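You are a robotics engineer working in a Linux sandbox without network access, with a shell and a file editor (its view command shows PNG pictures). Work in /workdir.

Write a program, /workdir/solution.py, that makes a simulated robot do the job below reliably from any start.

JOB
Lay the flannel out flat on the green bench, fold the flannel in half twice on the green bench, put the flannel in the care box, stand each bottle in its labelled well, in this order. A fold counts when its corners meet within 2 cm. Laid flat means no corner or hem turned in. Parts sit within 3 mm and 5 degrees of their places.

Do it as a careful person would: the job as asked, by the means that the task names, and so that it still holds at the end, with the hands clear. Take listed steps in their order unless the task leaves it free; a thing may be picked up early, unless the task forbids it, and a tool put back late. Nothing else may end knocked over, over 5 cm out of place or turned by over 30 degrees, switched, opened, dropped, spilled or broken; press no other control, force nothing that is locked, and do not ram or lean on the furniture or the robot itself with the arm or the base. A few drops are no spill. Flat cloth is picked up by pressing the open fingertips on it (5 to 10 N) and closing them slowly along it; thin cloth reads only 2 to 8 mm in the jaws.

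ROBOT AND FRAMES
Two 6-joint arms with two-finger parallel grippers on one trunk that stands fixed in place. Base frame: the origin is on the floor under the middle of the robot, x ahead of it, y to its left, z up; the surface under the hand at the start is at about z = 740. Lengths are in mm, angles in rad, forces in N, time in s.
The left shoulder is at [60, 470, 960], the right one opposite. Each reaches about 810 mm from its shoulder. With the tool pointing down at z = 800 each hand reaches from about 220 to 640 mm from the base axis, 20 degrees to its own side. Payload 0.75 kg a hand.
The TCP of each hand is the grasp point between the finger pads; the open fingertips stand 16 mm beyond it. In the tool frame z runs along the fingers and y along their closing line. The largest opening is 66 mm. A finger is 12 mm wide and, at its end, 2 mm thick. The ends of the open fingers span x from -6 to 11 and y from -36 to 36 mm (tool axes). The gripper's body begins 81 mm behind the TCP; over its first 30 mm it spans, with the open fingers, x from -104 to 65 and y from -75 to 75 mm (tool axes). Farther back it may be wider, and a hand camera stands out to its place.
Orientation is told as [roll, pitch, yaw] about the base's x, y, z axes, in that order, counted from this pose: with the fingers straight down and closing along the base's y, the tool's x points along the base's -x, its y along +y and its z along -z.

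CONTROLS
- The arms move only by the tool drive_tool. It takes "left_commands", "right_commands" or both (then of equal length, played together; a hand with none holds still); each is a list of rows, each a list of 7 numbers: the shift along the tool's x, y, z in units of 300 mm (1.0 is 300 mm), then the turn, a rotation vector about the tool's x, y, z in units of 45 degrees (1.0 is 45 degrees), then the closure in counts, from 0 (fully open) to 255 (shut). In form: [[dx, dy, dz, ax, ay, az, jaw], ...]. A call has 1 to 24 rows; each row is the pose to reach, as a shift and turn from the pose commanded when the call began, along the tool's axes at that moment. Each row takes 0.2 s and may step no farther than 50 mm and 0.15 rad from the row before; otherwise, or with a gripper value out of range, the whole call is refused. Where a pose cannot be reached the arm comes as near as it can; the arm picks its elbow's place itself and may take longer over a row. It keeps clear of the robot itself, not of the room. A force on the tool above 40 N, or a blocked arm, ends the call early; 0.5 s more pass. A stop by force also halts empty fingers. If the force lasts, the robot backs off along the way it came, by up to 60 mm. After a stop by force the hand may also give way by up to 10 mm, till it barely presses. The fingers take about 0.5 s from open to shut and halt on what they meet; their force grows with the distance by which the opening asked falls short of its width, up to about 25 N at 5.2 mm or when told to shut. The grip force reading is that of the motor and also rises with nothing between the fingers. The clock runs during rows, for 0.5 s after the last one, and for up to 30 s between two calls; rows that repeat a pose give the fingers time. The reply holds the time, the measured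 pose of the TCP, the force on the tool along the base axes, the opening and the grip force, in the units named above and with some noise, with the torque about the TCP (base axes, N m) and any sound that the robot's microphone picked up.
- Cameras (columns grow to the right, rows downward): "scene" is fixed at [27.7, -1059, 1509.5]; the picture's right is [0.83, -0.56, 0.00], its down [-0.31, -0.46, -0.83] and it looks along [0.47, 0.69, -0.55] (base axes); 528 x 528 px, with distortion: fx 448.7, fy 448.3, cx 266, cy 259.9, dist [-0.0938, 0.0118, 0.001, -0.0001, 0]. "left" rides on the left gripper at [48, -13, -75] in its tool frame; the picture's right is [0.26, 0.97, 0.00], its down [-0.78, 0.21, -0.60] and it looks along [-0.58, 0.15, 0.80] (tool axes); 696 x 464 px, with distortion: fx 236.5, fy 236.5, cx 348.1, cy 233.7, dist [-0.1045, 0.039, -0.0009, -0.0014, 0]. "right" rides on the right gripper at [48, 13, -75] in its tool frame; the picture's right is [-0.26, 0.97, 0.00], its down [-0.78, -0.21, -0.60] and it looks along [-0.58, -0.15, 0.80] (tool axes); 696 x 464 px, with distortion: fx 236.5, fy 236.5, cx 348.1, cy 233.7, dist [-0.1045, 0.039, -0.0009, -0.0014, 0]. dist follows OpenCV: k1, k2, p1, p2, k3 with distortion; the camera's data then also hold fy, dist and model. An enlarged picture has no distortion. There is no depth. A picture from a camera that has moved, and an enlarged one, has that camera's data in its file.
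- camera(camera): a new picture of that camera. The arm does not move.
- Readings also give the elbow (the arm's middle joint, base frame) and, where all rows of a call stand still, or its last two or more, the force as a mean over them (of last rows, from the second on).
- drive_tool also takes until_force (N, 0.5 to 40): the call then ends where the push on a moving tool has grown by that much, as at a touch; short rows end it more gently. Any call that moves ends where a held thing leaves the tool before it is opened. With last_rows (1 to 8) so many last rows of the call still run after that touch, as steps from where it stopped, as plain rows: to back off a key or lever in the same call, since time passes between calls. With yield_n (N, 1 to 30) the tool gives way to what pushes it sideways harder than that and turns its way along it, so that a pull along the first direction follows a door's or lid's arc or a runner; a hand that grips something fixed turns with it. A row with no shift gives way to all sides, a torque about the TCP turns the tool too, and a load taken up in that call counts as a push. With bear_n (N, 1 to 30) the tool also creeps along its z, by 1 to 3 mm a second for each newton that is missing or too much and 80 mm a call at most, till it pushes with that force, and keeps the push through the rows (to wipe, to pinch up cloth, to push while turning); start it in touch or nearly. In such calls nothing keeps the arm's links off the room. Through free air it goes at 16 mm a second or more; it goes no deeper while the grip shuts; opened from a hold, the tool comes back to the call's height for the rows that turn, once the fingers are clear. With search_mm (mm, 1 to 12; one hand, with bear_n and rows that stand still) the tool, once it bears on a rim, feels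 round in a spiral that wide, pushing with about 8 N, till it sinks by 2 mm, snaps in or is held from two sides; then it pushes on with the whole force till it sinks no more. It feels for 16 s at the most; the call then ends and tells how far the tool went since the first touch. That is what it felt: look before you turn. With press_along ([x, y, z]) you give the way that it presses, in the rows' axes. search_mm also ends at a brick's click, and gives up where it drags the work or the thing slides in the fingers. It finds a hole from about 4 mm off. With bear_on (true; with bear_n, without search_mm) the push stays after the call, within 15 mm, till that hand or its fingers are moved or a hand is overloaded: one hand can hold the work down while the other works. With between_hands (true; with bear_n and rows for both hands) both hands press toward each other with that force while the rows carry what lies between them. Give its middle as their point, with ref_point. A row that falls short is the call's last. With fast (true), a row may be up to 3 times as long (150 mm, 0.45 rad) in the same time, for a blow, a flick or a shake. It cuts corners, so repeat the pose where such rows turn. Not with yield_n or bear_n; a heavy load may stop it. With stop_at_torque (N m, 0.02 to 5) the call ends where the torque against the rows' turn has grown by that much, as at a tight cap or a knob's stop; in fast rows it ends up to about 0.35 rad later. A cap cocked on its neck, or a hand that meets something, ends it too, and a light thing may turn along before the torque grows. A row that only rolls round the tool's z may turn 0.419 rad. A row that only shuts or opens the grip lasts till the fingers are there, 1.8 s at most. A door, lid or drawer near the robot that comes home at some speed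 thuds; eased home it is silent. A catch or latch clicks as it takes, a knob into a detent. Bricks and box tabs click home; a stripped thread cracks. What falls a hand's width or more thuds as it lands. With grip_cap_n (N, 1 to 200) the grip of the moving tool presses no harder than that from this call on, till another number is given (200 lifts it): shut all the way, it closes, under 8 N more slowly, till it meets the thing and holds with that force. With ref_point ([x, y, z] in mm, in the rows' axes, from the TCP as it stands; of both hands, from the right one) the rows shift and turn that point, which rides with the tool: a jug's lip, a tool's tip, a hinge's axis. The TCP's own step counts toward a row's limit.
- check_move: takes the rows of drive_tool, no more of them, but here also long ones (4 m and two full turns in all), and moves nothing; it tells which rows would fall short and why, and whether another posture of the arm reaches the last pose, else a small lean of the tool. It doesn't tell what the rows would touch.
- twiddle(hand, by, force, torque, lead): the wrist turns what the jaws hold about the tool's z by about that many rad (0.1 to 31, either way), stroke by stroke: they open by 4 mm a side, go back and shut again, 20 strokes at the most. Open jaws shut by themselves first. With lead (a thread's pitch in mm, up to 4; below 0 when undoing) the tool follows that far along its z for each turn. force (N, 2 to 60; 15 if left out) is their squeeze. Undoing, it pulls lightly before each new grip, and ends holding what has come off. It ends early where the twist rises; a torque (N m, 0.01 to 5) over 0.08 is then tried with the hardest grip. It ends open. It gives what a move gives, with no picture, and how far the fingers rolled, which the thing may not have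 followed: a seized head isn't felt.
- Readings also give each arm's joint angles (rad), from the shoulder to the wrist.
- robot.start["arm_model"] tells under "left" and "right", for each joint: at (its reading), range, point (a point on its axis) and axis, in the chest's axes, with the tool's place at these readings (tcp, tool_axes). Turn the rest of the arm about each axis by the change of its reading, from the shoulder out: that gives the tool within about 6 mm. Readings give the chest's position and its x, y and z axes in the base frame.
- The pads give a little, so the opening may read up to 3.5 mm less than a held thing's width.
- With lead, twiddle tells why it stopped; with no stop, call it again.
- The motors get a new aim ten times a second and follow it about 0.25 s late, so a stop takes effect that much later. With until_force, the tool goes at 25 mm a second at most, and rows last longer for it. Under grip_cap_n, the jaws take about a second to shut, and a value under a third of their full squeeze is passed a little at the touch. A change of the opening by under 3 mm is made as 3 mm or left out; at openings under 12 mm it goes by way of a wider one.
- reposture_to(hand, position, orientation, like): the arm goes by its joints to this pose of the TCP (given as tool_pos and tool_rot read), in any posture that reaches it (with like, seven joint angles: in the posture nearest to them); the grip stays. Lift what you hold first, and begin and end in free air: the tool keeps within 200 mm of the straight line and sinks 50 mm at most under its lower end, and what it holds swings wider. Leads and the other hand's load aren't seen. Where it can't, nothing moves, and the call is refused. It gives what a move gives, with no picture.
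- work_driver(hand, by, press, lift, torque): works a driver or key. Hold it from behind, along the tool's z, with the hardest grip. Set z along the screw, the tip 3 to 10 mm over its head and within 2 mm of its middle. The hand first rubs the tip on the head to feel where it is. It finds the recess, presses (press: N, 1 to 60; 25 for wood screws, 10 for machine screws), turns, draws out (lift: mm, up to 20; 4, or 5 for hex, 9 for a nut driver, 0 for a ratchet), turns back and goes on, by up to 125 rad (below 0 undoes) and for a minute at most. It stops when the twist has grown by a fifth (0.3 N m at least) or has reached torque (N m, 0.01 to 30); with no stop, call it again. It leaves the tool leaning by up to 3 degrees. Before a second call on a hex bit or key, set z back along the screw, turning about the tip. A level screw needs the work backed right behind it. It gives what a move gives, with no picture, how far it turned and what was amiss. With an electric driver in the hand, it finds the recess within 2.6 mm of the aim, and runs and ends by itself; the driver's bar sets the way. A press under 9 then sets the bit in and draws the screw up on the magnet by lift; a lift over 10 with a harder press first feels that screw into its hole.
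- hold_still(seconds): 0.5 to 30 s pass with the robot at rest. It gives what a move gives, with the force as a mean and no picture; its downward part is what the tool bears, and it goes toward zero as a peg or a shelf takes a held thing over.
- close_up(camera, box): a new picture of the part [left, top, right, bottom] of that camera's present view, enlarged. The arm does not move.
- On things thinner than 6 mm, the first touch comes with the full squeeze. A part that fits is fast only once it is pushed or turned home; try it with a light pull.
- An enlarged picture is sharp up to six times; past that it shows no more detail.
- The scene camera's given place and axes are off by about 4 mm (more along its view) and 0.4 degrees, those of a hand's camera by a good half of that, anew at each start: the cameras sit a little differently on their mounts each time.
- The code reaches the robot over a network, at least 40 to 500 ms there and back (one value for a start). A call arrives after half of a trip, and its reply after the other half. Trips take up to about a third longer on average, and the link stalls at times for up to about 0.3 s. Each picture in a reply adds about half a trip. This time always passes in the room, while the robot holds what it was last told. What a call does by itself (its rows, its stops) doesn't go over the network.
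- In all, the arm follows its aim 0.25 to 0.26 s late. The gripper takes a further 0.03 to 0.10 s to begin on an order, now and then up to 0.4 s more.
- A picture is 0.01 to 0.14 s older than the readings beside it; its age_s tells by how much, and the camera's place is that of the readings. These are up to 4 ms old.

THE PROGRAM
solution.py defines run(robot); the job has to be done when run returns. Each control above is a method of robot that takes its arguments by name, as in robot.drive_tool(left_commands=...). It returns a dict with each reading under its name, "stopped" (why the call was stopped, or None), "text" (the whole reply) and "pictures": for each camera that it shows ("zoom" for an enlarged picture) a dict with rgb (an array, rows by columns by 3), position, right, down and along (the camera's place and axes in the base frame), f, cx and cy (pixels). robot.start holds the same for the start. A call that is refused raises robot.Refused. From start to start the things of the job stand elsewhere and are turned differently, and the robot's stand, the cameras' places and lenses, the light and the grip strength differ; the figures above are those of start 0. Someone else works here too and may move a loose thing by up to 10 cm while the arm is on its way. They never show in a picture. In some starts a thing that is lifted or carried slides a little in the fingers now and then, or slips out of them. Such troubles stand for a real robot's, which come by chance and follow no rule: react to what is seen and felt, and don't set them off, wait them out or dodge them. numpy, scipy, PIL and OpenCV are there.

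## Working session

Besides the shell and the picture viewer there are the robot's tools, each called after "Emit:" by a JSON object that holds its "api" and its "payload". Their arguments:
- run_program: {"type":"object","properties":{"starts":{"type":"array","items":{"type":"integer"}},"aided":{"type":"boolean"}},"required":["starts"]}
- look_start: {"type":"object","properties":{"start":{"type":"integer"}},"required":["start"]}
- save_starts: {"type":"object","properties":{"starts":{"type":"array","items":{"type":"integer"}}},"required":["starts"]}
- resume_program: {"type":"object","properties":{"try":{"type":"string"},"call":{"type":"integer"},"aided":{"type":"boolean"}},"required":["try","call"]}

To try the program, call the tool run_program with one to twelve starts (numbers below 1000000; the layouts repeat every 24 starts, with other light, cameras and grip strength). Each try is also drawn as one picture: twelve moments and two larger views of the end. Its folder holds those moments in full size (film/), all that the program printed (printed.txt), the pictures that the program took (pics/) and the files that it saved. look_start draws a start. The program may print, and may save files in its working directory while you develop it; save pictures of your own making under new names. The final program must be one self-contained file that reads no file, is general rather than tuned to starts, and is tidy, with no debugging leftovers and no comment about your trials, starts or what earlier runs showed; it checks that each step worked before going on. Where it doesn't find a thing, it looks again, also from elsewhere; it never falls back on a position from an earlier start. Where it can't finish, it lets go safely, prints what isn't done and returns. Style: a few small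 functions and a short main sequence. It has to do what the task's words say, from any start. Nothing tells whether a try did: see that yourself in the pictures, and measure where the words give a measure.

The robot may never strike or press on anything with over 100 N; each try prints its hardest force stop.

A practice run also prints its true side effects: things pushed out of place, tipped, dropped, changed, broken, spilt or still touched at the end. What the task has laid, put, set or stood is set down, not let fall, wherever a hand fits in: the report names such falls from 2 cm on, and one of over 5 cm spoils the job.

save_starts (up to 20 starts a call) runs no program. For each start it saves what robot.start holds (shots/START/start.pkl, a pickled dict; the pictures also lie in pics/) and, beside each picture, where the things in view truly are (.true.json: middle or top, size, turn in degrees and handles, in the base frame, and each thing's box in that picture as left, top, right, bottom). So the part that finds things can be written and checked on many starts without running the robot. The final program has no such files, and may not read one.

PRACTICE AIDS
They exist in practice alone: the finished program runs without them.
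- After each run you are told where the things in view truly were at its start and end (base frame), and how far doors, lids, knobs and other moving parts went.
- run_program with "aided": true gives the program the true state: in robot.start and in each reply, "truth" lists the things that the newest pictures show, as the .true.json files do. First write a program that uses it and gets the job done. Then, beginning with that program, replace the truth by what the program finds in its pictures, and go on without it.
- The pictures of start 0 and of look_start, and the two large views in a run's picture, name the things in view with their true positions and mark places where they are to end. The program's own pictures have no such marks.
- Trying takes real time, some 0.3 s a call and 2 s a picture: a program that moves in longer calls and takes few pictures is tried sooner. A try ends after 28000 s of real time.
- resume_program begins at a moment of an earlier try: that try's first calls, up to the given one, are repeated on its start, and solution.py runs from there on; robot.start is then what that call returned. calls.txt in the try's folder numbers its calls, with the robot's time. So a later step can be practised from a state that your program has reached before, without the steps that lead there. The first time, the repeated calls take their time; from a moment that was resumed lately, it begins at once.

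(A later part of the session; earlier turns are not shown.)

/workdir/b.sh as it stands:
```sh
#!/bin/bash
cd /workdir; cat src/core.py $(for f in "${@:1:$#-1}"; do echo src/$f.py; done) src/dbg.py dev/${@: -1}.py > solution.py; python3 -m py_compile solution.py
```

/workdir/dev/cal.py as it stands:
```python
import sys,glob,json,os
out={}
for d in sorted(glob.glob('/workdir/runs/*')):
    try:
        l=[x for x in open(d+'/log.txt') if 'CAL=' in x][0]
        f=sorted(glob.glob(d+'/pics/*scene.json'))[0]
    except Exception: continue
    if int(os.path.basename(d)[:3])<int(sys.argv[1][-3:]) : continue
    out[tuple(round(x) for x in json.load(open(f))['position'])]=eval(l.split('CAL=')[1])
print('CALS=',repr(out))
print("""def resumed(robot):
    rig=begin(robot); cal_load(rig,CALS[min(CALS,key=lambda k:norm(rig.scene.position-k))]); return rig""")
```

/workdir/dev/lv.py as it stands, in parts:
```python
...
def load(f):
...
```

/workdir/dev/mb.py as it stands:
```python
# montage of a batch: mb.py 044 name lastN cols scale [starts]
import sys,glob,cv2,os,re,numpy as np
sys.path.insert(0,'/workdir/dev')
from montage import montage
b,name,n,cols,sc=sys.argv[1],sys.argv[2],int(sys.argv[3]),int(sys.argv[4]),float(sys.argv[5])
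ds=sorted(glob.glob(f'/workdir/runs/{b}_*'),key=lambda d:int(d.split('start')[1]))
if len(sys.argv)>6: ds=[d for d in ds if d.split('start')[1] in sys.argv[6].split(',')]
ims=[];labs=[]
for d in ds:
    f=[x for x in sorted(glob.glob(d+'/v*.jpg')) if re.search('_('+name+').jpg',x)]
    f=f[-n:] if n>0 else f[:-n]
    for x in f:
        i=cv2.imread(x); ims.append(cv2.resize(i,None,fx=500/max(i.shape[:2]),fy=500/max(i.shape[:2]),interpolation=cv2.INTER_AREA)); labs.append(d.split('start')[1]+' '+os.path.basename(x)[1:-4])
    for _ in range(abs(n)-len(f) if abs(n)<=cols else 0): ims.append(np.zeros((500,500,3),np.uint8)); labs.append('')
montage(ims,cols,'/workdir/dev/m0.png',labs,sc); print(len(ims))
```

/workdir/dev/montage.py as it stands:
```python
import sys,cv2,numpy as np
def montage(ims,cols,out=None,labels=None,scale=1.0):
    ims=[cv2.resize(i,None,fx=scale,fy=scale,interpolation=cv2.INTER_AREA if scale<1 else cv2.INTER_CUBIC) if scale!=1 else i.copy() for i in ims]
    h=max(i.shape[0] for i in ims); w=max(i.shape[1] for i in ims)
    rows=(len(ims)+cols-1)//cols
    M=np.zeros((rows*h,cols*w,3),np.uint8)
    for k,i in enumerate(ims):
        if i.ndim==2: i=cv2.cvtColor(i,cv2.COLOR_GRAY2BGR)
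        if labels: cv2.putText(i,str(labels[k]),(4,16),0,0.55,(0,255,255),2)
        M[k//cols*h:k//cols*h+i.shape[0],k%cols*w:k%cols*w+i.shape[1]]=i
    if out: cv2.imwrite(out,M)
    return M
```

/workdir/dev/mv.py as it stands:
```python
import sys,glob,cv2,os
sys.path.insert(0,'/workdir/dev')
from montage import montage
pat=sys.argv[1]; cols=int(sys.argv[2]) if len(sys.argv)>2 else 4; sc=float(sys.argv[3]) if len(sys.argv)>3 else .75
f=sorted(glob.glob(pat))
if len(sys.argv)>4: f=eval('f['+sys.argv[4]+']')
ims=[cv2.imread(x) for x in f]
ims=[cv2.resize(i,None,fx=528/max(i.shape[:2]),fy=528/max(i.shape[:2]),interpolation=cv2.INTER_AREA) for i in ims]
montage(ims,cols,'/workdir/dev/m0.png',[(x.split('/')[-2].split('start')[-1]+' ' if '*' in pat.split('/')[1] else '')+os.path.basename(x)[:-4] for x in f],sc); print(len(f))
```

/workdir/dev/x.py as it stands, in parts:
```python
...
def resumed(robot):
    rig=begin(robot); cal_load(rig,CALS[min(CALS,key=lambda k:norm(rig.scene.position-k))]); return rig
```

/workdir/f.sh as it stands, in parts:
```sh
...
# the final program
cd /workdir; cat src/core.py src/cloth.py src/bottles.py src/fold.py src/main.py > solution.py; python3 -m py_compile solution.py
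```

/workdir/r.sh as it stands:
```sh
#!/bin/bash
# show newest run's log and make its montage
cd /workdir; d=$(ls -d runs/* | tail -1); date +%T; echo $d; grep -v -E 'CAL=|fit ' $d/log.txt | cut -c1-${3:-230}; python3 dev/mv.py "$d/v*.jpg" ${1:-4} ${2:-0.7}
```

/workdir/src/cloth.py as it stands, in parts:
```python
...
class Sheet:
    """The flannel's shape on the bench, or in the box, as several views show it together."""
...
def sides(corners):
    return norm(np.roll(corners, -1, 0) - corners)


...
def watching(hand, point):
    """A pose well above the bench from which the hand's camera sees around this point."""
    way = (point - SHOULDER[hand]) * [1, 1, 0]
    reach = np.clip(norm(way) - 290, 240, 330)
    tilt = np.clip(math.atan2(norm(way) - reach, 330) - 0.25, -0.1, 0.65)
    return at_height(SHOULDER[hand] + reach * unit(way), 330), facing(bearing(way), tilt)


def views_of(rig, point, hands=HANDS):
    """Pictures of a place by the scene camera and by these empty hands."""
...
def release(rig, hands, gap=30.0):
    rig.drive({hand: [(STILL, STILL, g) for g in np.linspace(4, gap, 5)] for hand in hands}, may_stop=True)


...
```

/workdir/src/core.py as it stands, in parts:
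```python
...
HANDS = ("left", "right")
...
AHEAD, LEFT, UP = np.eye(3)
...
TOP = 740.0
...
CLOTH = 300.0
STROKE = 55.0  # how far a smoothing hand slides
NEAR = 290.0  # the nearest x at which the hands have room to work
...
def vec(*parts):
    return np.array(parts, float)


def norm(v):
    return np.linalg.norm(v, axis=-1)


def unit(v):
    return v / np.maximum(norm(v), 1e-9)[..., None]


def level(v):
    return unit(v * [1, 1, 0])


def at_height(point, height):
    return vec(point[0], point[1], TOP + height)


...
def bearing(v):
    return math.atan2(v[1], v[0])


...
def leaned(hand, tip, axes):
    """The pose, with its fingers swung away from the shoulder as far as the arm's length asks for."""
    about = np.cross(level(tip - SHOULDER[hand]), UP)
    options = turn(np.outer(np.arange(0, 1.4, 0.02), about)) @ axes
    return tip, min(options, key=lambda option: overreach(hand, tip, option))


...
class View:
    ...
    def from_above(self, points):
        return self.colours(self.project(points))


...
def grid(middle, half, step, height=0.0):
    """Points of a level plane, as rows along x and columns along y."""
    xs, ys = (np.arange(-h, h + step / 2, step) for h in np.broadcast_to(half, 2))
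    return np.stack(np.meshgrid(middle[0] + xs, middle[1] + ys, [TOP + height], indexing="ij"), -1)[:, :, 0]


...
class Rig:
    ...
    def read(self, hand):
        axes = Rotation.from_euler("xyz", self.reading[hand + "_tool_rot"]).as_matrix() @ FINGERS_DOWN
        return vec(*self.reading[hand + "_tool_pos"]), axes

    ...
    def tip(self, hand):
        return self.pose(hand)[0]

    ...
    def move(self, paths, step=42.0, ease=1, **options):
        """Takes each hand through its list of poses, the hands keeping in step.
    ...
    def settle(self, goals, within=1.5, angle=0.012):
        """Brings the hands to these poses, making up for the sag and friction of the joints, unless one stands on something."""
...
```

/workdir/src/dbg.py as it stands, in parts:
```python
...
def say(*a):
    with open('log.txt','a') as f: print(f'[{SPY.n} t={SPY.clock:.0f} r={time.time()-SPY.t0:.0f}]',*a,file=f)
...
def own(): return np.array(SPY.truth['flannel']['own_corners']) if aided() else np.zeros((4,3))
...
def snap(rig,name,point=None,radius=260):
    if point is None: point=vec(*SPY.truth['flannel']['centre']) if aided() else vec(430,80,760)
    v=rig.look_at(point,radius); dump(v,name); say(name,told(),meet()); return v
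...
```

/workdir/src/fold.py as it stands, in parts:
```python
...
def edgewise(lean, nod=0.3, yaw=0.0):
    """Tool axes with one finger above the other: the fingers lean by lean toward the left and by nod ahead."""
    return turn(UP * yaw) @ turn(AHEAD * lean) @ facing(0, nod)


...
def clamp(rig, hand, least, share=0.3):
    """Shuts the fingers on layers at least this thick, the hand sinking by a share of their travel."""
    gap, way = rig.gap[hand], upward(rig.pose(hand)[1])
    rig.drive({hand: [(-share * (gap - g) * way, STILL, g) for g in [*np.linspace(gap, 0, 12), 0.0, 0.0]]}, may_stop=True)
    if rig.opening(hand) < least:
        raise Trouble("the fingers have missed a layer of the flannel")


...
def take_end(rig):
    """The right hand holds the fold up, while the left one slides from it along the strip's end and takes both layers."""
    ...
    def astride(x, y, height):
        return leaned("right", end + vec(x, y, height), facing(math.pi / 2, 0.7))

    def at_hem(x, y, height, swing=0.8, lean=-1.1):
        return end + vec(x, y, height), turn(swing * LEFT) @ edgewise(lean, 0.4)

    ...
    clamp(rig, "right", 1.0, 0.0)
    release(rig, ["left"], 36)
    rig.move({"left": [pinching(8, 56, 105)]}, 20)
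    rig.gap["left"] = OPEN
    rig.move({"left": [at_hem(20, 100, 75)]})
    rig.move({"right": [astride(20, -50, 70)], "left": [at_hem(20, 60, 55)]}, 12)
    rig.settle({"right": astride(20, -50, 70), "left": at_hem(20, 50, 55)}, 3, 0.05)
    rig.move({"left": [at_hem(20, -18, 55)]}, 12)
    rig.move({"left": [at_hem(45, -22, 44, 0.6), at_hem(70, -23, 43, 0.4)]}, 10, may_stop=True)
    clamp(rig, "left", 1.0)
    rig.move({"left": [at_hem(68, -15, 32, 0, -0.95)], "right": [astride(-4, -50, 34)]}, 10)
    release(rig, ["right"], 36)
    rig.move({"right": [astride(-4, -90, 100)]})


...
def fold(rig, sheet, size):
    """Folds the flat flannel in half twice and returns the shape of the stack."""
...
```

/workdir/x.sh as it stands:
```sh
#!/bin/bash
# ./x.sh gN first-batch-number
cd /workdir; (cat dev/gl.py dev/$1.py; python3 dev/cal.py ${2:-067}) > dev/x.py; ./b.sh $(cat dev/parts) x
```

View /workdir/dev/m0.png

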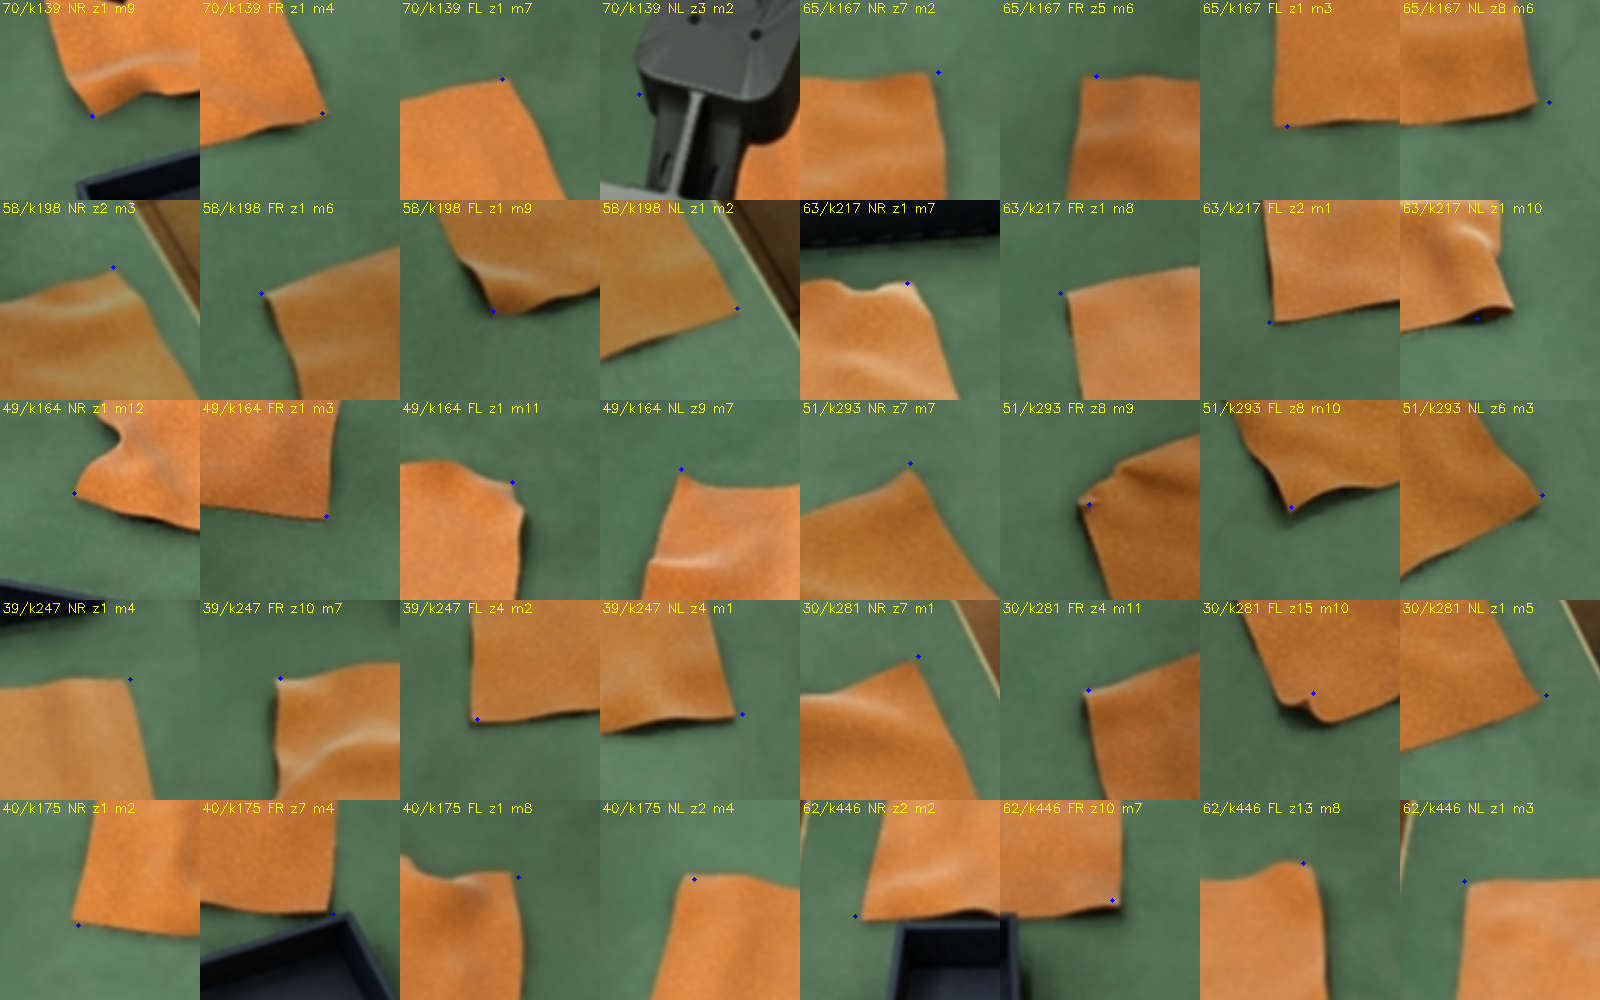

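```bash
cd /workdir; cat > dev/fd.py <<'E'
import sys,glob,re,ast,numpy as np
for d in sorted(sum((glob.glob(f'/workdir/runs/{b}_*') for b in sys.argv[1:]),[])):
    q=None
    for l in open(d+'/log.txt'):
        m=re.search(r'\] (FLAT|fold1) (\[\[.*\]\])',l)
        if m:
            c=np.array(ast.literal_eval(m[2]))
            if m[1]=='FLAT':
                e=c-c.mean(0); idx=np.argsort(np.arctan2(e[:,1],e[:,0])); q=c[idx][:,:2].astype(float); p=None
            elif q is not None and p:
                f=c[idx][:,:2]; way=(q[1]+q[2]-q[0]-q[3]); way/=np.linalg.norm(way)
                oL=(np.array(p[0][1])-(q[2]+q[3])/2)@way; oR=(np.array(p[1][1])-(q[0]+q[1])/2)@way
                ac=q[2]+q[3]-q[0]-q[1]; sh=ac@way/np.linalg.norm(ac)
                print(d[-11:],'aim R %+.0f L %+.0f'%(oR,oL),'| err R',f[1]-f[0],'L',f[2]-f[3],'| rest R %+.0f L %+.0f'%(f[1,0]-f[0,0]+2*oR,f[2,0]-f[3,0]+2*oL),'shear %+.0f'%(sh*150),'gaps',p[1][2],p[0][2],'y %.0f x %.0f'%(q[:,1].mean(),q[:,0].mean())); q=None
        m=re.search(r'pinch True 44 (\[.*\])',l)
        if m and q is not None: p=ast.literal_eval(m[1])
E
python3 dev/fd.py 082 087 094
```

```text
082_start29 aim R +4 L +5 | err R [ 6 -4] L [5 0] | rest R +14 L +15 shear -2 gaps 2.3 2.3 y 5 x 442
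082_start30 aim R +3 L +7 | err R [5 1] L [-1  1] | rest R +11 L +13 shear +0 gaps 2.4 2.7 y -10 x 431
082_start31 aim R -1 L -7 | err R [-3  6] L [10 -2] | rest R -6 L -3 shear +3 gaps 2.2 2.6 y 63 x 448
082_start33 aim R +5 L +5 | err R [-5 -7] L [ 7 -7] | rest R +6 L +18 shear -1 gaps 2.0 2.0 y 53 x 463
082_start34 aim R +7 L +5 | err R [5 4] L [ 2 -4] | rest R +20 L +13 shear -4 gaps 2.1 2.1 y 5 x 483
082_start35 aim R -0 L -1 | err R [4 4] L [ 3 -3] | rest R +3 L +1 shear -4 gaps 2.7 2.6 y 7 x 438
082_start36 aim R -1 L +5 | err R [ 6 -6] L [ 2 -4] | rest R +3 L +12 shear -5 gaps 2.0 2.3 y -6 x 439
082_start37 aim R -9 L -14 | err R [8 4] L [6 0] | rest R -10 L -21 shear +5 gaps 2.3 2.5 y 2 x 485
082_start40 aim R -5 L -1 | err R [11  5] L [ 0 -1] | rest R +1 L -3 shear -0 gaps 2.1 2.1 y 78 x 473
082_start41 aim R +6 L +5 | err R [ 1 -2] L [ 0 -6] | rest R +13 L +10 shear -4 gaps 2.0 2.5 y 6 x 433
082_start42 aim R +4 L +3 | err R [2 3] L [ 6 -2] | rest R +10 L +13 shear -1 gaps 2.6 2.3 y 49 x 472
087_start30 aim R +5 L +14 | err R [3 3] L [-10 -15] | rest R +13 L +17 shear -7 gaps 2.2 2.2 y -6 x 434
087_start31 aim R -86 L -1 | err R [161  72] L [ 9 77] | rest R -12 L +7 shear -2 gaps 2.6 2.6 y 52 x 440
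087_start33 aim R +7 L +6 | err R [4 0] L [ 1 -7] | rest R +18 L +12 shear -4 gaps 2.0 2.4 y 58 x 470
087_start35 aim R -7 L +0 | err R [7 5] L [-2  0] | rest R -6 L -2 shear -2 gaps 2.2 2.9 y 0 x 495
087_start36 aim R +0 L +5 | err R [5 0] L [ 0 -6] | rest R +5 L +9 shear -4 gaps 2.0 2.0 y 1 x 436
087_start39 aim R +5 L +4 | err R [17 12] L [4 7] | rest R +27 L +12 shear +1 gaps 2.0 2.2 y 63 x 418
087_start43 aim R -108 L -5 | err R [252  88] L [  3 101] | rest R +36 L -7 shear -6 gaps 1.8 2.2 y -6 x 449
087_start45 aim R -10 L -1 | err R [ 7 -2] L [-1  0] | rest R -14 L -3 shear -3 gaps 2.2 2.2 y -7 x 442
094_start49 aim R -1 L +2 | err R [28  6] L [ 0 10] | rest R +26 L +5 shear -1 gaps 2.3 2.3 y 2 x 430
094_start51 aim R +3 L +6 | err R [16 31] L [0 0] | rest R +22 L +12 shear +3 gaps 2.4 2.1 y 2 x 442
094_start55 aim R +6 L +7 | err R [ 5 -3] L [7 2] | rest R +16 L +20 shear +1 gaps 8.1 2.0 y 55 x 441
094_start56 aim R -1 L -6 | err R [2 0] L [ 7 -2] | rest R -1 L -4 shear +2 gaps 2.9 2.2 y 0 x 448
094_start58 aim R -2 L +5 | err R [ 8 -3] L [  2 -17] | rest R +5 L +12 shear -5 gaps 2.3 1.9 y -1 x 477
094_start63 aim R -5 L -16 | err R [ 6 11] L [1 4] | rest R -4 L -30 shear +12 gaps 2.1 2.1 y 64 x 492
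094_start65 aim R +8 L +9 | err R [ 2 -1] L [ 2 -6] | rest R +19 L +20 shear -5 gaps 2.2 2.2 y 4 x 428
094_start68 aim R +1 L -4 | err R [17 13] L [ 6 13] | rest R +18 L -2 shear +7 gaps 2.2 2.2 y -2 x 436
094_start70 aim R -1 L +10 | err R [12 -1] L [-1 -2] | rest R +9 L +20 shear -4 gaps 2.4 2.7 y 63 x 421
```

```bash
cd /workdir; ls -la dev/g*.py | awk '{print $5,$8,$9}' | sort -V -k3 | tr '\n' ';'; grep -h -E '^def |^    "' dev/g[0-9]*.py | grep -v 'def run' | sort | uniq -c | sort -rn | awk '{$1=""; print}' | cut -c1-110 | head -60; ls dev/*.md *.md notes* 2>/dev/null
```

```text
827 14:46 dev/g1.py;651 15:50 dev/g2.py;1040 15:59 dev/g3.py;1245 16:01 dev/g4.py;989 16:13 dev/g5.py;956 16:37 dev/g10.py;545 16:41 dev/g11.py;928 17:18 dev/g12.py;336 17:48 dev/g30.py;1563 18:03 dev/g31.py;1699 18:11 dev/g32.py;1584 18:15 dev/g33.py;1334 18:18 dev/g34.py;654 19:09 dev/g35.py;494 19:52 dev/g36.py;1455 19:34 dev/g37.py;1634 19:49 dev/g38.py;625 21:37 dev/g40.py;2036 22:02 dev/g41.py;1530 22:42 dev/g42.py;497 22:55 dev/g43.py;2201 23:03 dev/g44.py;2631 23:09 dev/g45.py;745 23:14 dev/g46.py;1048 23:58 dev/g47.py;492 00:18 dev/g48.py;869 00:26 dev/g49.py;499 16:13 dev/gl.py; def lv(rig,h,p,name):
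 def dist():
 def cam(rig,n,h='right'):
 def _lim(*a,**k):
 "zoomed look by a hand"
 def zs(tag,rig):
 def tug(rig,pl,pr,inset,travel,force=3):
 def take_end(rig):
 def sweep(rig, hand, corner, way, depth, roll, force=4):
 def slide(rig,stack,to):
 def seated(rig):
 def put_in_box(rig,stack):
 def profile(rig,end,name,y=22):
 def nudge(rig,hand,point,shift,force=2):
 def lv(rig,p,name):
 def clamp(rig,h,*a):
 def box2(rig,stack,d=20,gap=36,H=5.0):
 def box2(rig,stack):
 def attempt(rig,width,name,path,mid=False):
 def _st(s,goals,*a):
 def _flat(r,rig): snap(rig,'FLAT')
 def _cl(rig,h,*a):
 "zoomed look by the left hand"
```

```bash
cd /workdir; ls -lat dev/ | awk '{print $8,$9}' | tr '\n' ';' | cut -c1-2200; echo; grep -l -i -E "second_fold|fold2" dev/*.py | tr '\n' ' '; echo; python3 dev/mb.py 094 'end_taken|fold2' +0 6 0.5 55,56,58,63,65,70
```

```text
 ;00:33 fd.py;00:33 .;00:32 m0.png;00:32 fc.py;00:32 fb.py;00:32 fa.pkl;00:31 fa.py;00:26 x.py;00:26 g49.py;00:25 q.py;00:18 g48.py;00:15 fe.py;23:58 g47.py;23:14 ..;23:14 parts;23:14 g46.py;23:14 w3.py;23:12 se.py;23:09 g45.py;23:09 m1.png;23:03 g44.py;22:55 g43.py;22:42 g42.py;22:41 t2.py;22:40 t1.py;22:40 lv.py;22:12 w2.py;22:02 g41.py;21:37 g40.py;21:06 w1.py;21:06 cloth_v2.py;21:04 ef.npy;21:04 ef.py;21:03 hp.py;21:01 ec.py;20:47 b3.py;20:28 b2.py;20:26 pm.py;20:25 st.py;19:52 g36.py;19:49 g38.py;19:34 g37.py;19:19 cal.py;19:09 g35.py;18:18 g34.py;18:15 g33.py;18:11 g32.py;18:03 g31.py;17:48 g30.py;17:24 b1.py;17:23 o20.py;17:18 g12.py;16:41 g11.py;16:37 g10.py;16:18 f1.py;16:13 g5.py;16:13 gl.py;16:01 g4.py;15:59 g3.py;15:50 g2.py;15:49 ears.py;15:21 wr.py;14:46 g1.py;14:45 mb.py;14:26 t8.py;14:26 dbg_v1.py;14:26 cloth_v1.py;14:23 t7.py;14:22 t6.py;14:22 off2.py;14:13 e32.py;14:11 e31.py;14:00 e30.py;13:54 e29.py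;13:52 e27.py;13:46 e28.py;13:40 e26.py;13:36 fl.py;13:35 t5.py;13:30 e25.py;13:21 e24.py;13:14 e23.py;13:11 e22.py;13:08 e21.py;13:06 e20.py;12:59 e19.py;12:56 e18.py;12:53 e17.py;12:50 e16.py;12:44 e14.py;12:36 e15.py;12:30 t4.py;12:14 e13.py;12:13 t3.py;12:04 e11.py;11:52 e12.py;11:38 e10.py;11:04 e9.py;10:57 e8.py;10:44 e7.py;10:36 e6.py;10:28 e5.py;10:26 off.py;10:23 e4.py;10:14 tab.py;10:13 a11.py;10:12 a9.py;10:12 cal.pkl;10:11 a8.py;10:11 a10.py;10:09 a7.py;10:07 e3.py;10:05 a6.py;10:00 mv.py;10:00 e2.py;10:00 lib2.py;09:59 a5.py;09:59 a4.py;09:59 kin.py;09:57 lib.py;09:57 a3.py;09:56 a2.py;09:55 e1.py;09:51 a1.py;09:51 montage.py;

dev/e11.py dev/e14.py dev/e16.py dev/e17.py dev/e19.py dev/e20.py dev/e21.py dev/e23.py dev/e24.py dev/e27.py dev/e28.py dev/e29.py dev/fe.py dev/g36.py dev/g41.py dev/g42.py dev/g46.py Traceback (most recent call last):
  File "/workdir/dev/mb.py", line 15, in <module>
    montage(ims,cols,'/workdir/dev/m0.png',labs,sc); print(len(ims))
    ~~~~~~~^^^^^^^^^^^^^^^^^^^^^^^^^^^^^^^^^^^^^^^^
  File "/workdir/dev/montage.py", line 4, in montage
    h=max(i.shape[0] for i in ims); w=max(i.shape[1] for i in ims)
ValueError: max() iterable argument is empty
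```

View /workdir/dev/m0.png

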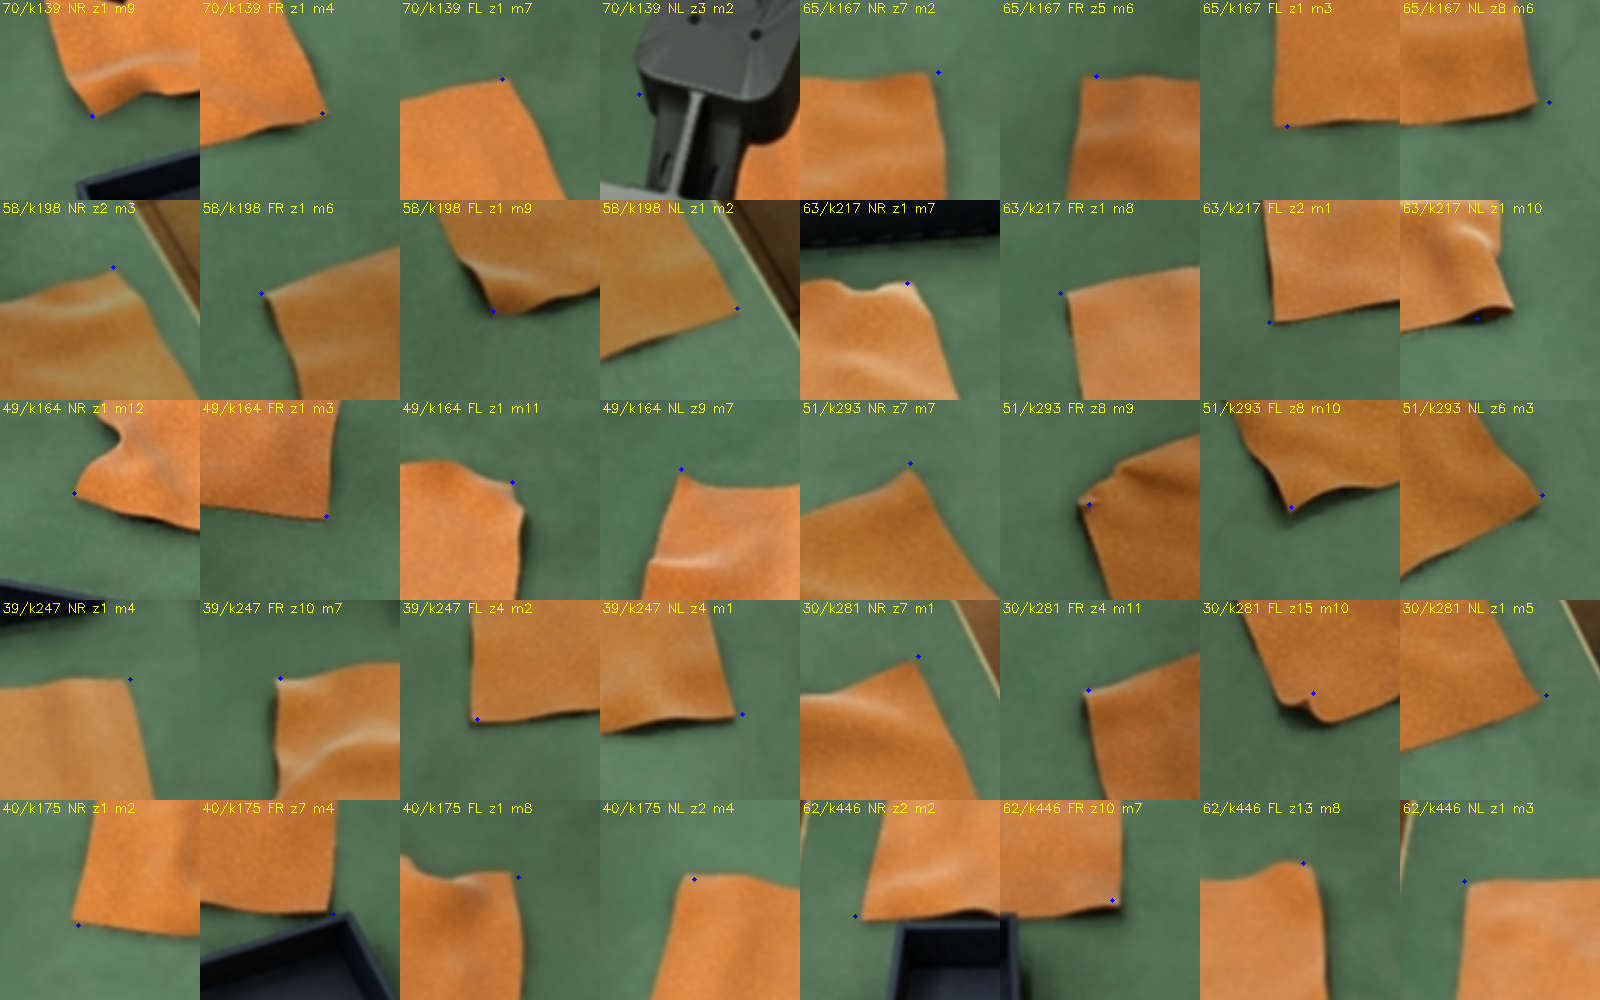

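```bash
cd /workdir; python3 dev/mb.py 094 'end_taken|fold2' +2 4 0.75 55,56,58,63,65,70
```

```text
12
```

View /workdir/dev/m0.png

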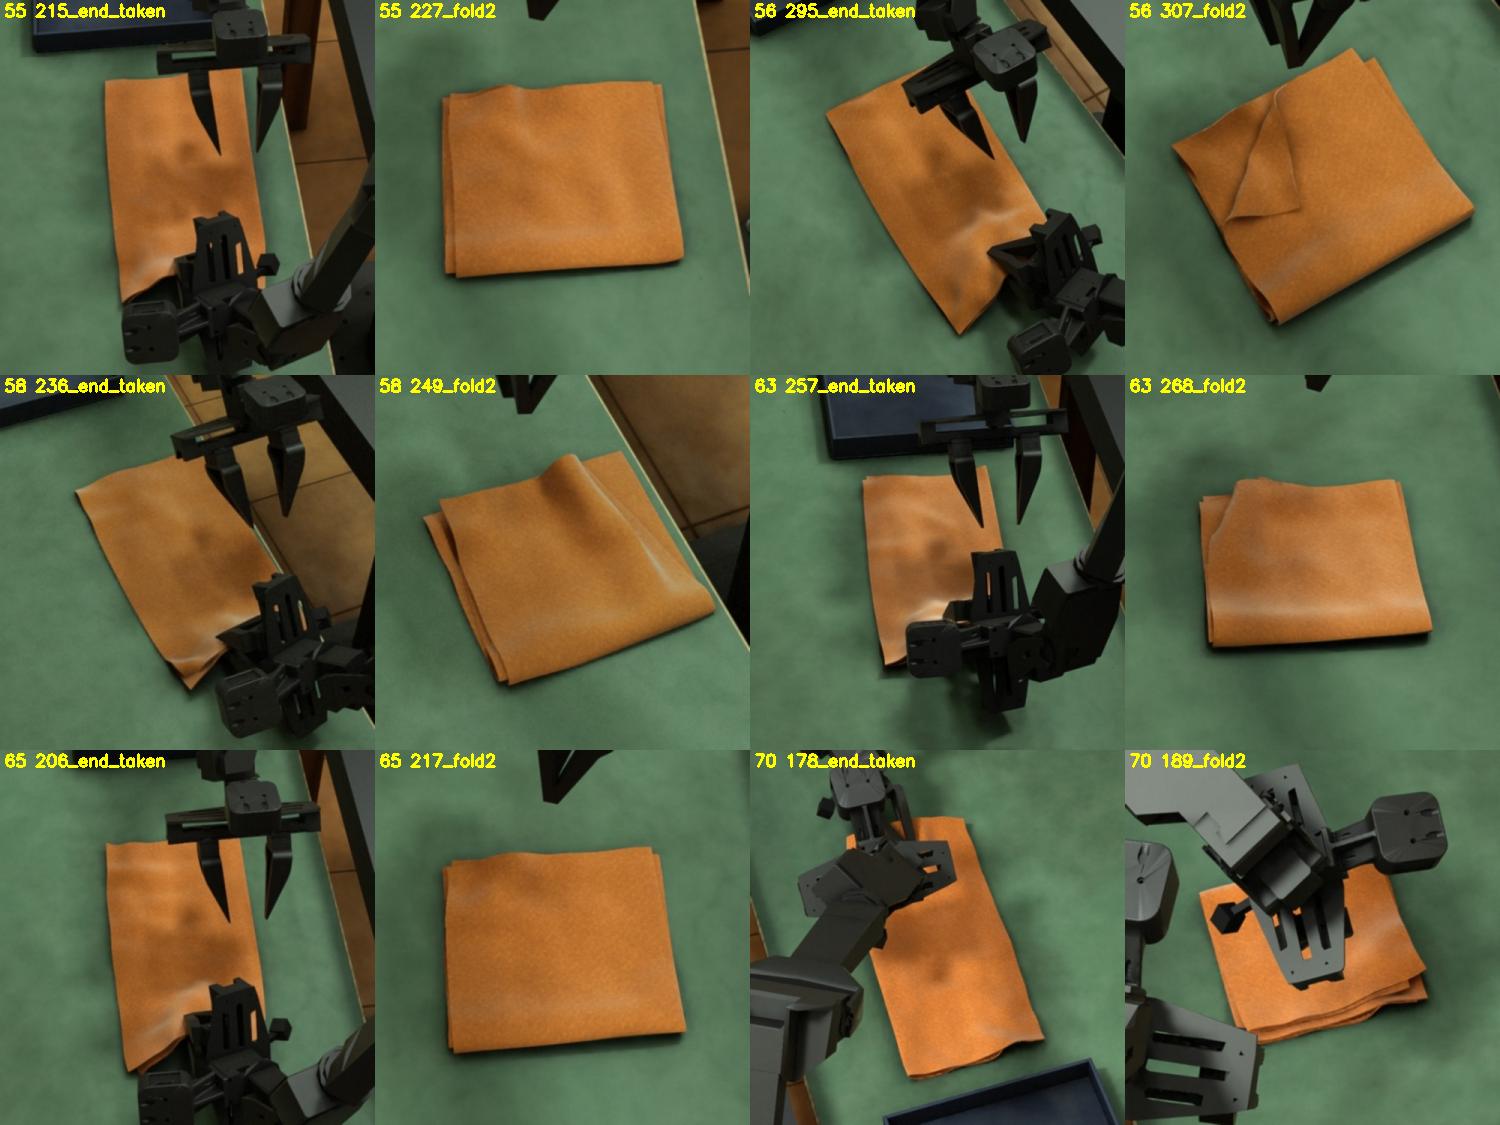

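```bash
cd /workdir; grep -H -E '\] fold1' runs/094_*/log.txt | cut -c1-60; python3 - <<'E'
p='src/fold.py'; s=open(p).read()
s=s.replace('''    rig.move({"left": [at_hem(45, -22, 44, 0.6), at_hem(70, -23, 43, 0.4)]}, 10, may_stop=True)
    clamp(rig, "left", 1.0)
    rig.move({"left": [at_hem(68, -15, 32, 0, -0.95)], "right": [astride(-4, -50, 34)]}, 10)
''','''    rig.move({"left": [at_hem(45, -22, 44, 0.6), at_hem(ALONG, -23, 43, 0.35)]}, 10, may_stop=True)
    clamp(rig, "left", 1.0)
    rig.move({"left": [at_hem(ALONG - 2, -15, 32, 0, -0.95)], "right": [astride(-4, -50, 34)]}, 10)
''')
open(p,'w').write(s)
p='src/core.py'; s=open(p).read()
s=s.replace("STROKE = 55.0","ALONG = 92.0  # how far from the fold the strip's end is taken\nSTROKE = 55.0")
open(p,'w').write(s)
E
cat > dev/g50.py <<'E'
def rel(tag,rig,r=130):
    snap(rig,tag,rig.tip('left')+vec(0,50,0),r); c=own(); k=np.argsort(-c[:,0]*0+c[:,1]*0+np.array(ORD)); c=c[k]
    say('   REL',(c-c[:2].mean(0)*[1,1,0]-[0,0,740]).round().astype(int).tolist(),'hand',rig.tip('left')-c[:2].mean(0))
def second_fold(rig, width):
    start = vec(rig.tip("left")[0] + 8, 335, TOP)
    rig.move({"right": [watching("right", start - 200 * LEFT)]})
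    rig.move({"left": [(start + 32 * UP, edgewise(-0.9))]}, 20, ease=5)
    corners = Sheet(rig, views_of(rig, start - 170 * LEFT, ["right"])).corners()
    rel('drawn',rig,200)
    way, start = level(corners[:2].mean(0) - corners[2:].mean(0)), rig.tip("left")
    travel = 2 * (corners[:2].mean(0) - start) @ way - width - 8
    def pose(along, height, lean, aside=0):
        return leaned("left", at_height(start + along * way + aside*np.cross(UP,way), height), edgewise(lean, yaw=bearing(way) + math.pi / 2))
    rig.move({"left": [pose(14, 58, -0.4), pose(47, 72, 0.15), pose(89, 68, 0.45)]}, 14, ease=3); rel('up',rig)
    rig.move({"left": [pose(124, 66, 0.5), pose(travel - 70, 66, 0.5)]}, 14, ease=3); rel('over',rig)
    rig.move({"left": [pose(travel - 5, 45, 0.5)]}, 14, ease=3); rel('down',rig)
    rig.settle({"left": pose(travel, 24, 0.5)}, 2, 0.1); rel('low',rig)
    rig.move({"left": [pose(travel, 22, 0.5,20),pose(travel, 22, 0.5,3)]}, 5); rig.settle({"left": pose(travel, 22, 0.5,3)}, 2, 0.1); rel('wiggled',rig)
    release(rig, ["left"], 26)
    rig.move({"left": [pose(travel + 35, 45, 0.45), pose(travel + 35, 120, 0.4)]}, 12); rel('fold2',rig)
def run(robot):
    global ORD
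    rig=resumed(robot); rig.gap={h:0.0 for h in HANDS}; snap(rig,'s',vec(400,30,760),200); c=own()
    right=c[:,1]<c[:,1].mean(); ORD=np.where(right,0,2)+np.array([c[k,2]>c[[j for j in range(4) if j!=k and right[j]==right[k]][0],2] for k in range(4)])
    take_end(rig); second_fold(rig,WIDTH)
WIDTH=292
E
./x.sh g50 094; grep -E "survey area" runs/094_start56/log.txt | cut -c1-100 | sed -n 7p;  grep -E "survey area" runs/094_start{63,70,58}/log.txt | grep -E "sides .[23][0189]" | cut -c1-110
```

```text
runs/094_start49/log.txt:[181 t=257 r=377] fold1 [[456, -126
runs/094_start51/log.txt:[308 t=522 r=798] fold1 [[456, 165,
runs/094_start55/log.txt:[196 t=317 r=489] fold1 [[457, 197,
runs/094_start56/log.txt:[276 t=412 r=657] fold1 [[471, 176,
runs/094_start58/log.txt:[218 t=391 r=644] fold1 [[471, 178,
runs/094_start63/log.txt:[234 t=372 r=578] fold1 [[454, -93,
runs/094_start65/log.txt:[188 t=296 r=486] fold1 [[455, 174,
runs/094_start68/log.txt:[428 t=715 r=1386] fold1 [[470, 177
runs/094_start70/log.txt:[156 t=269 r=327] fold1 [[450, -102
[256 t=381 r=610] survey area 92639 sides [314. 291. 311. 297.] miss [2. 4. 2. 6.] bulk [0.0, 0.0, 0
runs/094_start63/log.txt:[147 t=200 r=270] survey area 42703 sides [303. 402. 143. 126.] miss [ 1. 21. 15.  5.
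runs/094_start63/log.txt:[182 t=274 r=421] survey area 88805 sides [284. 312. 286. 306.] miss [4. 4. 7. 2.] bu
runs/094_start63/log.txt:[207 t=326 r=516] survey area 88760 sides [289. 312. 283. 314.] miss [ 8.  8.  1. 25.
runs/094_start63/log.txt:[217 t=344 r=536] survey area 88911 sides [290. 313. 282. 310.] miss [ 7.  8.  1. 10.
runs/094_start70/log.txt:[139 t=232 r=268] survey area 90994 sides [291. 313. 287. 312.] miss [9. 5. 7. 2.] bu
runs/094_start58/log.txt:[134 t=218 r=345] survey area 85640 sides [307. 295. 296. 278.] miss [22.  2.  1. 10.
runs/094_start58/log.txt:[160 t=272 r=458] survey area 88000 sides [299. 284. 312. 296.] miss [16. 10. 18.  8.
runs/094_start58/log.txt:[176 t=306 r=500] survey area 87570 sides [297. 285. 313. 291.] miss [ 9. 12. 10.  9.
runs/094_start58/log.txt:[198 t=355 r=592] survey area 91420 sides [310. 291. 314. 291.] miss [3. 6. 9. 2.] bu
```

Emit:
{"api": "resume_program", "payload": {"try": "094_start56", "call": 276, "aided": true}}

```text
start 56: the program ran to its end; ended at 477 s after 44 calls; force stops 0; side effects: none; picture: runs/098_start56/film.png
truly, at the start (base frame, mm): flannel middle [387.0, 231.0, 759.0], its own corners [[428.0, 244.0, 741.0], [416.0, 145.0, 756.0], [347.0, 181.0, 741.0], [316.0, 356.0, 741.0]], 24% lying open; green bench top [498.0, -80.0, 740.0], turned -90.0 degrees; care box top [368.0, -344.0, 744.0], turned -90.0 degrees; polish bottle middle [633.0, -211.0, 791.0], turned -65.0 degrees; oil bottle middle [541.0, -353.0, 785.0], turned -165.0 degrees; saddle middle [458.0, -880.0, 747.0], turned -91.0 degrees; height wheel middle [363.0, -945.0, 744.0], turned -90.0 degrees; saddle middle [508.0, -880.0, 747.0], turned -87.0 degrees; tailpiece middle [473.0,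 -935.0, 747.0], turned -92.0 degrees; saddle middle [558.0, -880.0, 747.0], turned -83.0 degrees; bridge bar middle [473.0, -995.0, 745.0], turned -88.0 degrees; care box middle [368.0, -370.0, 756.0], turned -90.0 degrees; wooden thumb rest middle [578.0, -965.0, 748.0], turned -90.0 degrees
truly, at the end (base frame, mm): flannel middle [396.0, 150.0, 745.0], its own corners [[472.0, 75.0, 745.0], [466.0, 83.0, 742.0], [464.0, 82.0, 741.0], [474.0, 84.0, 748.0]], 27% lying open; green bench top [498.0, -80.0, 740.0], turned -90.0 degrees; care box top [368.0, -344.0, 744.0], turned -90.0 degrees; polish bottle middle [548.0, -448.0, 791.0], turned -87.0 degrees; oil bottle middle [541.0, -353.0, 785.0], turned -165.0 degrees; care box middle [368.0, -370.0, 756.0], turned -90.0 degrees
```

```bash
cd /workdir; ./r.sh 4 0.75 250 | grep -E "REL|clamp|STOP|TROUBLE|runs|:..:"
```

```text
00:50:46
runs/098_start56
[9 t=429 r=36] clamp right 2.2
[20 t=448 r=83] clamp left 2.2
[30 t=460 r=118]    REL [[-1, 0, 1], [1, 0, 2], [-5, 290, 25], [3, 290, 35]] hand [-52.5 254.   30.8]
[32 t=464 r=131]    REL [[-1, 0, 1], [1, 0, 2], [-3, 124, 77], [-4, 114, 82]] hand [-48.1 166.   71.2]
[34 t=466 r=139]    REL [[-1, 0, 1], [1, 0, 2], [0, 72, 72], [1, 64, 77]] hand [-54.2 107.   64.3]
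[36 t=469 r=146]    REL [[0, 0, 1], [0, 0, 2], [2, 8, 52], [2, 0, 57]] hand [-53.7  41.3  43.3]
[38 t=469 r=148]    REL [[0, 0, 1], [0, 0, 2], [-2, 2, 32], [-2, -6, 36]] hand [-55.8  37.3  23.3]
[41 t=473 r=159]    REL [[0, 0, 1], [0, 0, 2], [4, 6, 33], [4, 0, 35]] hand [-52.7  37.9  19.6]
[44 t=477 r=168]    REL [[-1, 0, 1], [1, 0, 2], [9, 2, 8], [7, -8, 5]] hand [-57.7   1.9 114. ]
```

View /workdir/dev/m0.png

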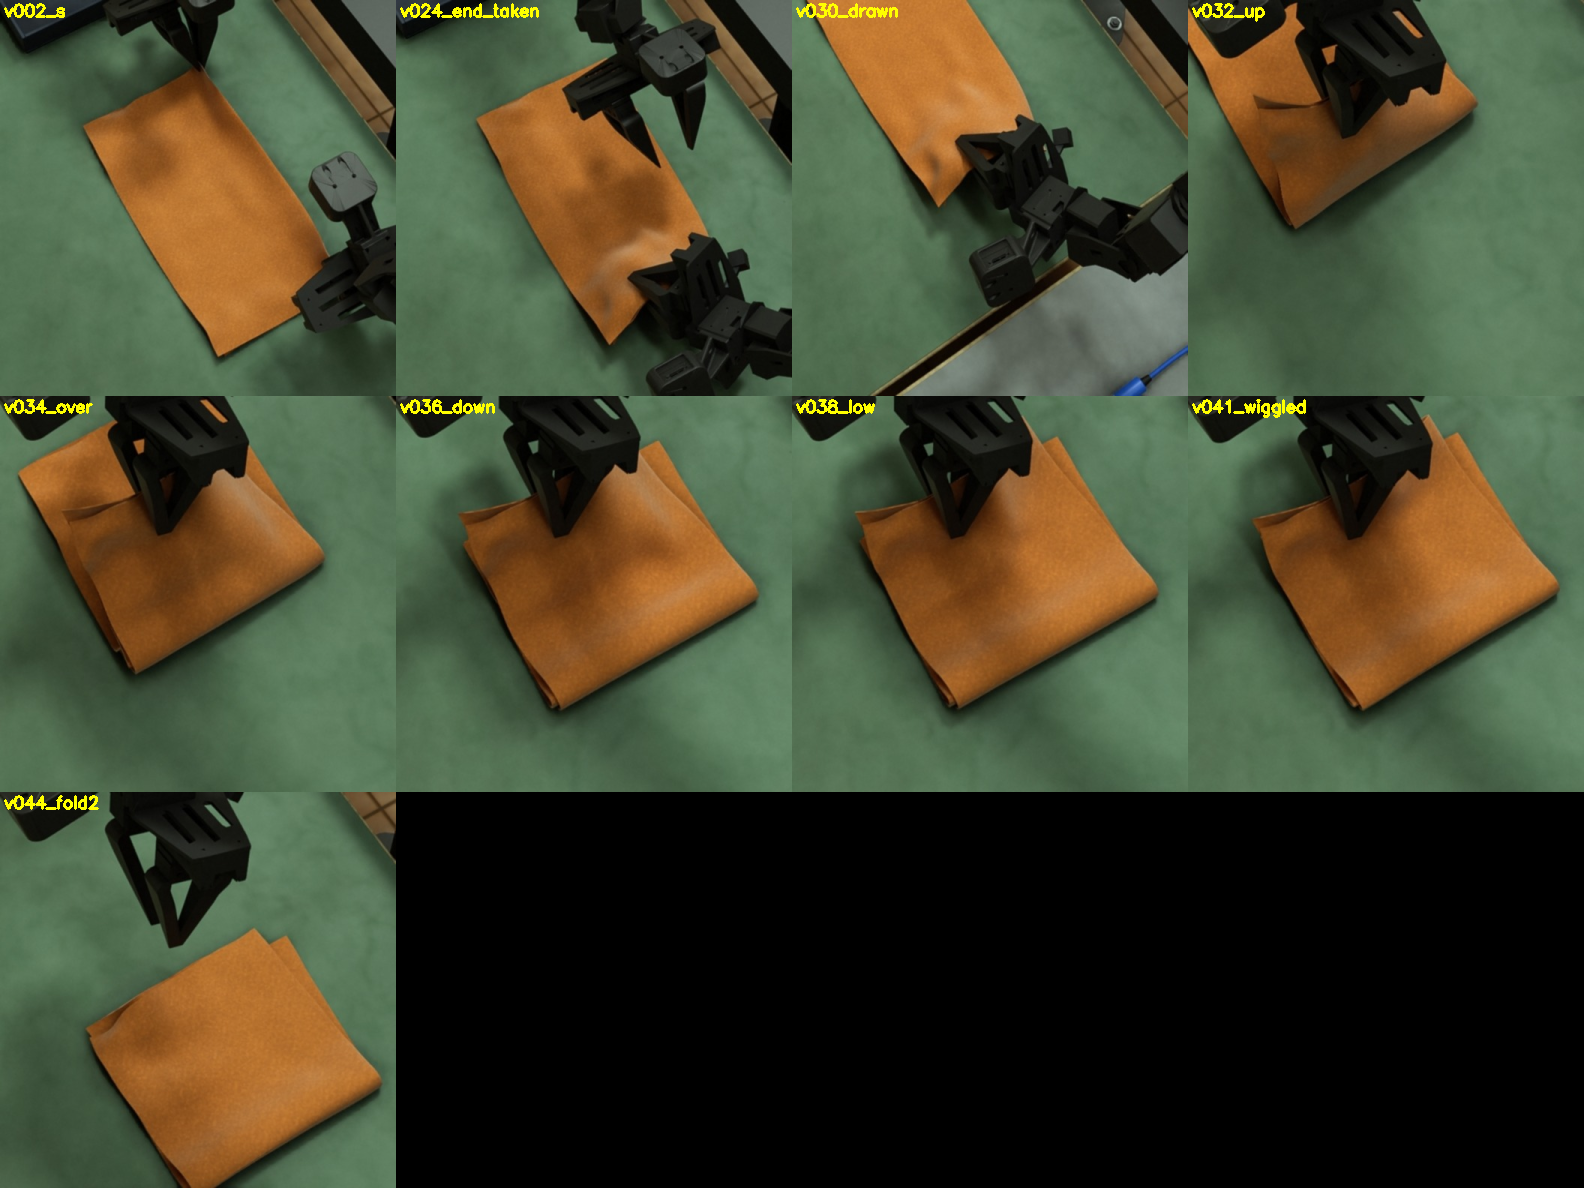

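```bash
cd /workdir; cat > dev/fg.py <<'E'
exec(open('/workdir/dev/lv.py').read())
rows=pickle.load(open('/workdir/dev/fa.pkl','rb')); E={}
for r in rows:
    ts=sides(r['o']*[1,1,0]); s=sides(r['c'])
    nom=vec(292,313,292,313) if s[1::2].sum()>s[::2].sum() else vec(313,292,313,292)
    if (nom-ts).max()>16 or r['miss'].max()>12: continue
    rig,views,truth=load(r['f']); sh=Sheet(rig,views); c=r['c']; way=level(c[1]+c[2]-c[0]-c[3])
    ext=np.array([sh.outline[(sh.outline@unit(p-c.mean(0))).argmax()] for p in c])
    def mids(p): return vec((p[0]+p[1])@way/2,(p[2]+p[3])@way/2)
    for k,p in dict(fit=c,near=r['tips'],ext=ext,half=(c+ext)/2,half2=(c+r['tips'])/2).items(): E.setdefault(k,[]).append(mids(p)-mids(r['o']))
for k,e in E.items(): e=np.array(e); print(k,len(e),'diff mean %.1f sd %.1f'%((e[:,0]-e[:,1]).mean(),(e[:,0]-e[:,1]).std()),'common mean %.1f sd %.1f'%(e.mean(),e.mean(1).std()))
r=[r for r in rows if '087_start43/k207' in r['f']][0]; rig,views,truth=load(r['f']); print(r['c'],rig.bench); sh=Sheet(rig,views)
g=grid(r['c'].mean(0),200,1,1); ims=[np.clip(v.from_above(g),0,255).astype(np.uint8)[::-1,::-1,::-1].copy() for v in views]
for im in ims:
    for p in sh.outline[::3]: cv2.circle(im,(int(200-(p[1]-r['c'].mean(0)[1])),int(200-(p[0]-r['c'].mean(0)[0]))),0,(255,255,255))
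cv2.imwrite('/workdir/dev/m0.png',np.hstack(ims))
E
python3 dev/fg.py
```

```text
fit 44 diff mean -1.5 sd 4.1 common mean 2.5 sd 5.0
near 44 diff mean -1.5 sd 3.3 common mean 1.9 sd 4.6
ext 44 diff mean -1.5 sd 2.5 common mean 1.6 sd 4.3
half 44 diff mean -1.5 sd 3.0 common mean 2.0 sd 4.6
half2 44 diff mean -1.5 sd 3.6 common mean 2.2 sd 4.8
[[ 290.15 -140.69  740.  ]
 [ 598.3  -146.12  740.  ]
 [ 603.    144.9   740.  ]
 [ 289.96  152.93  740.  ]] [539.05 -30.96]
```

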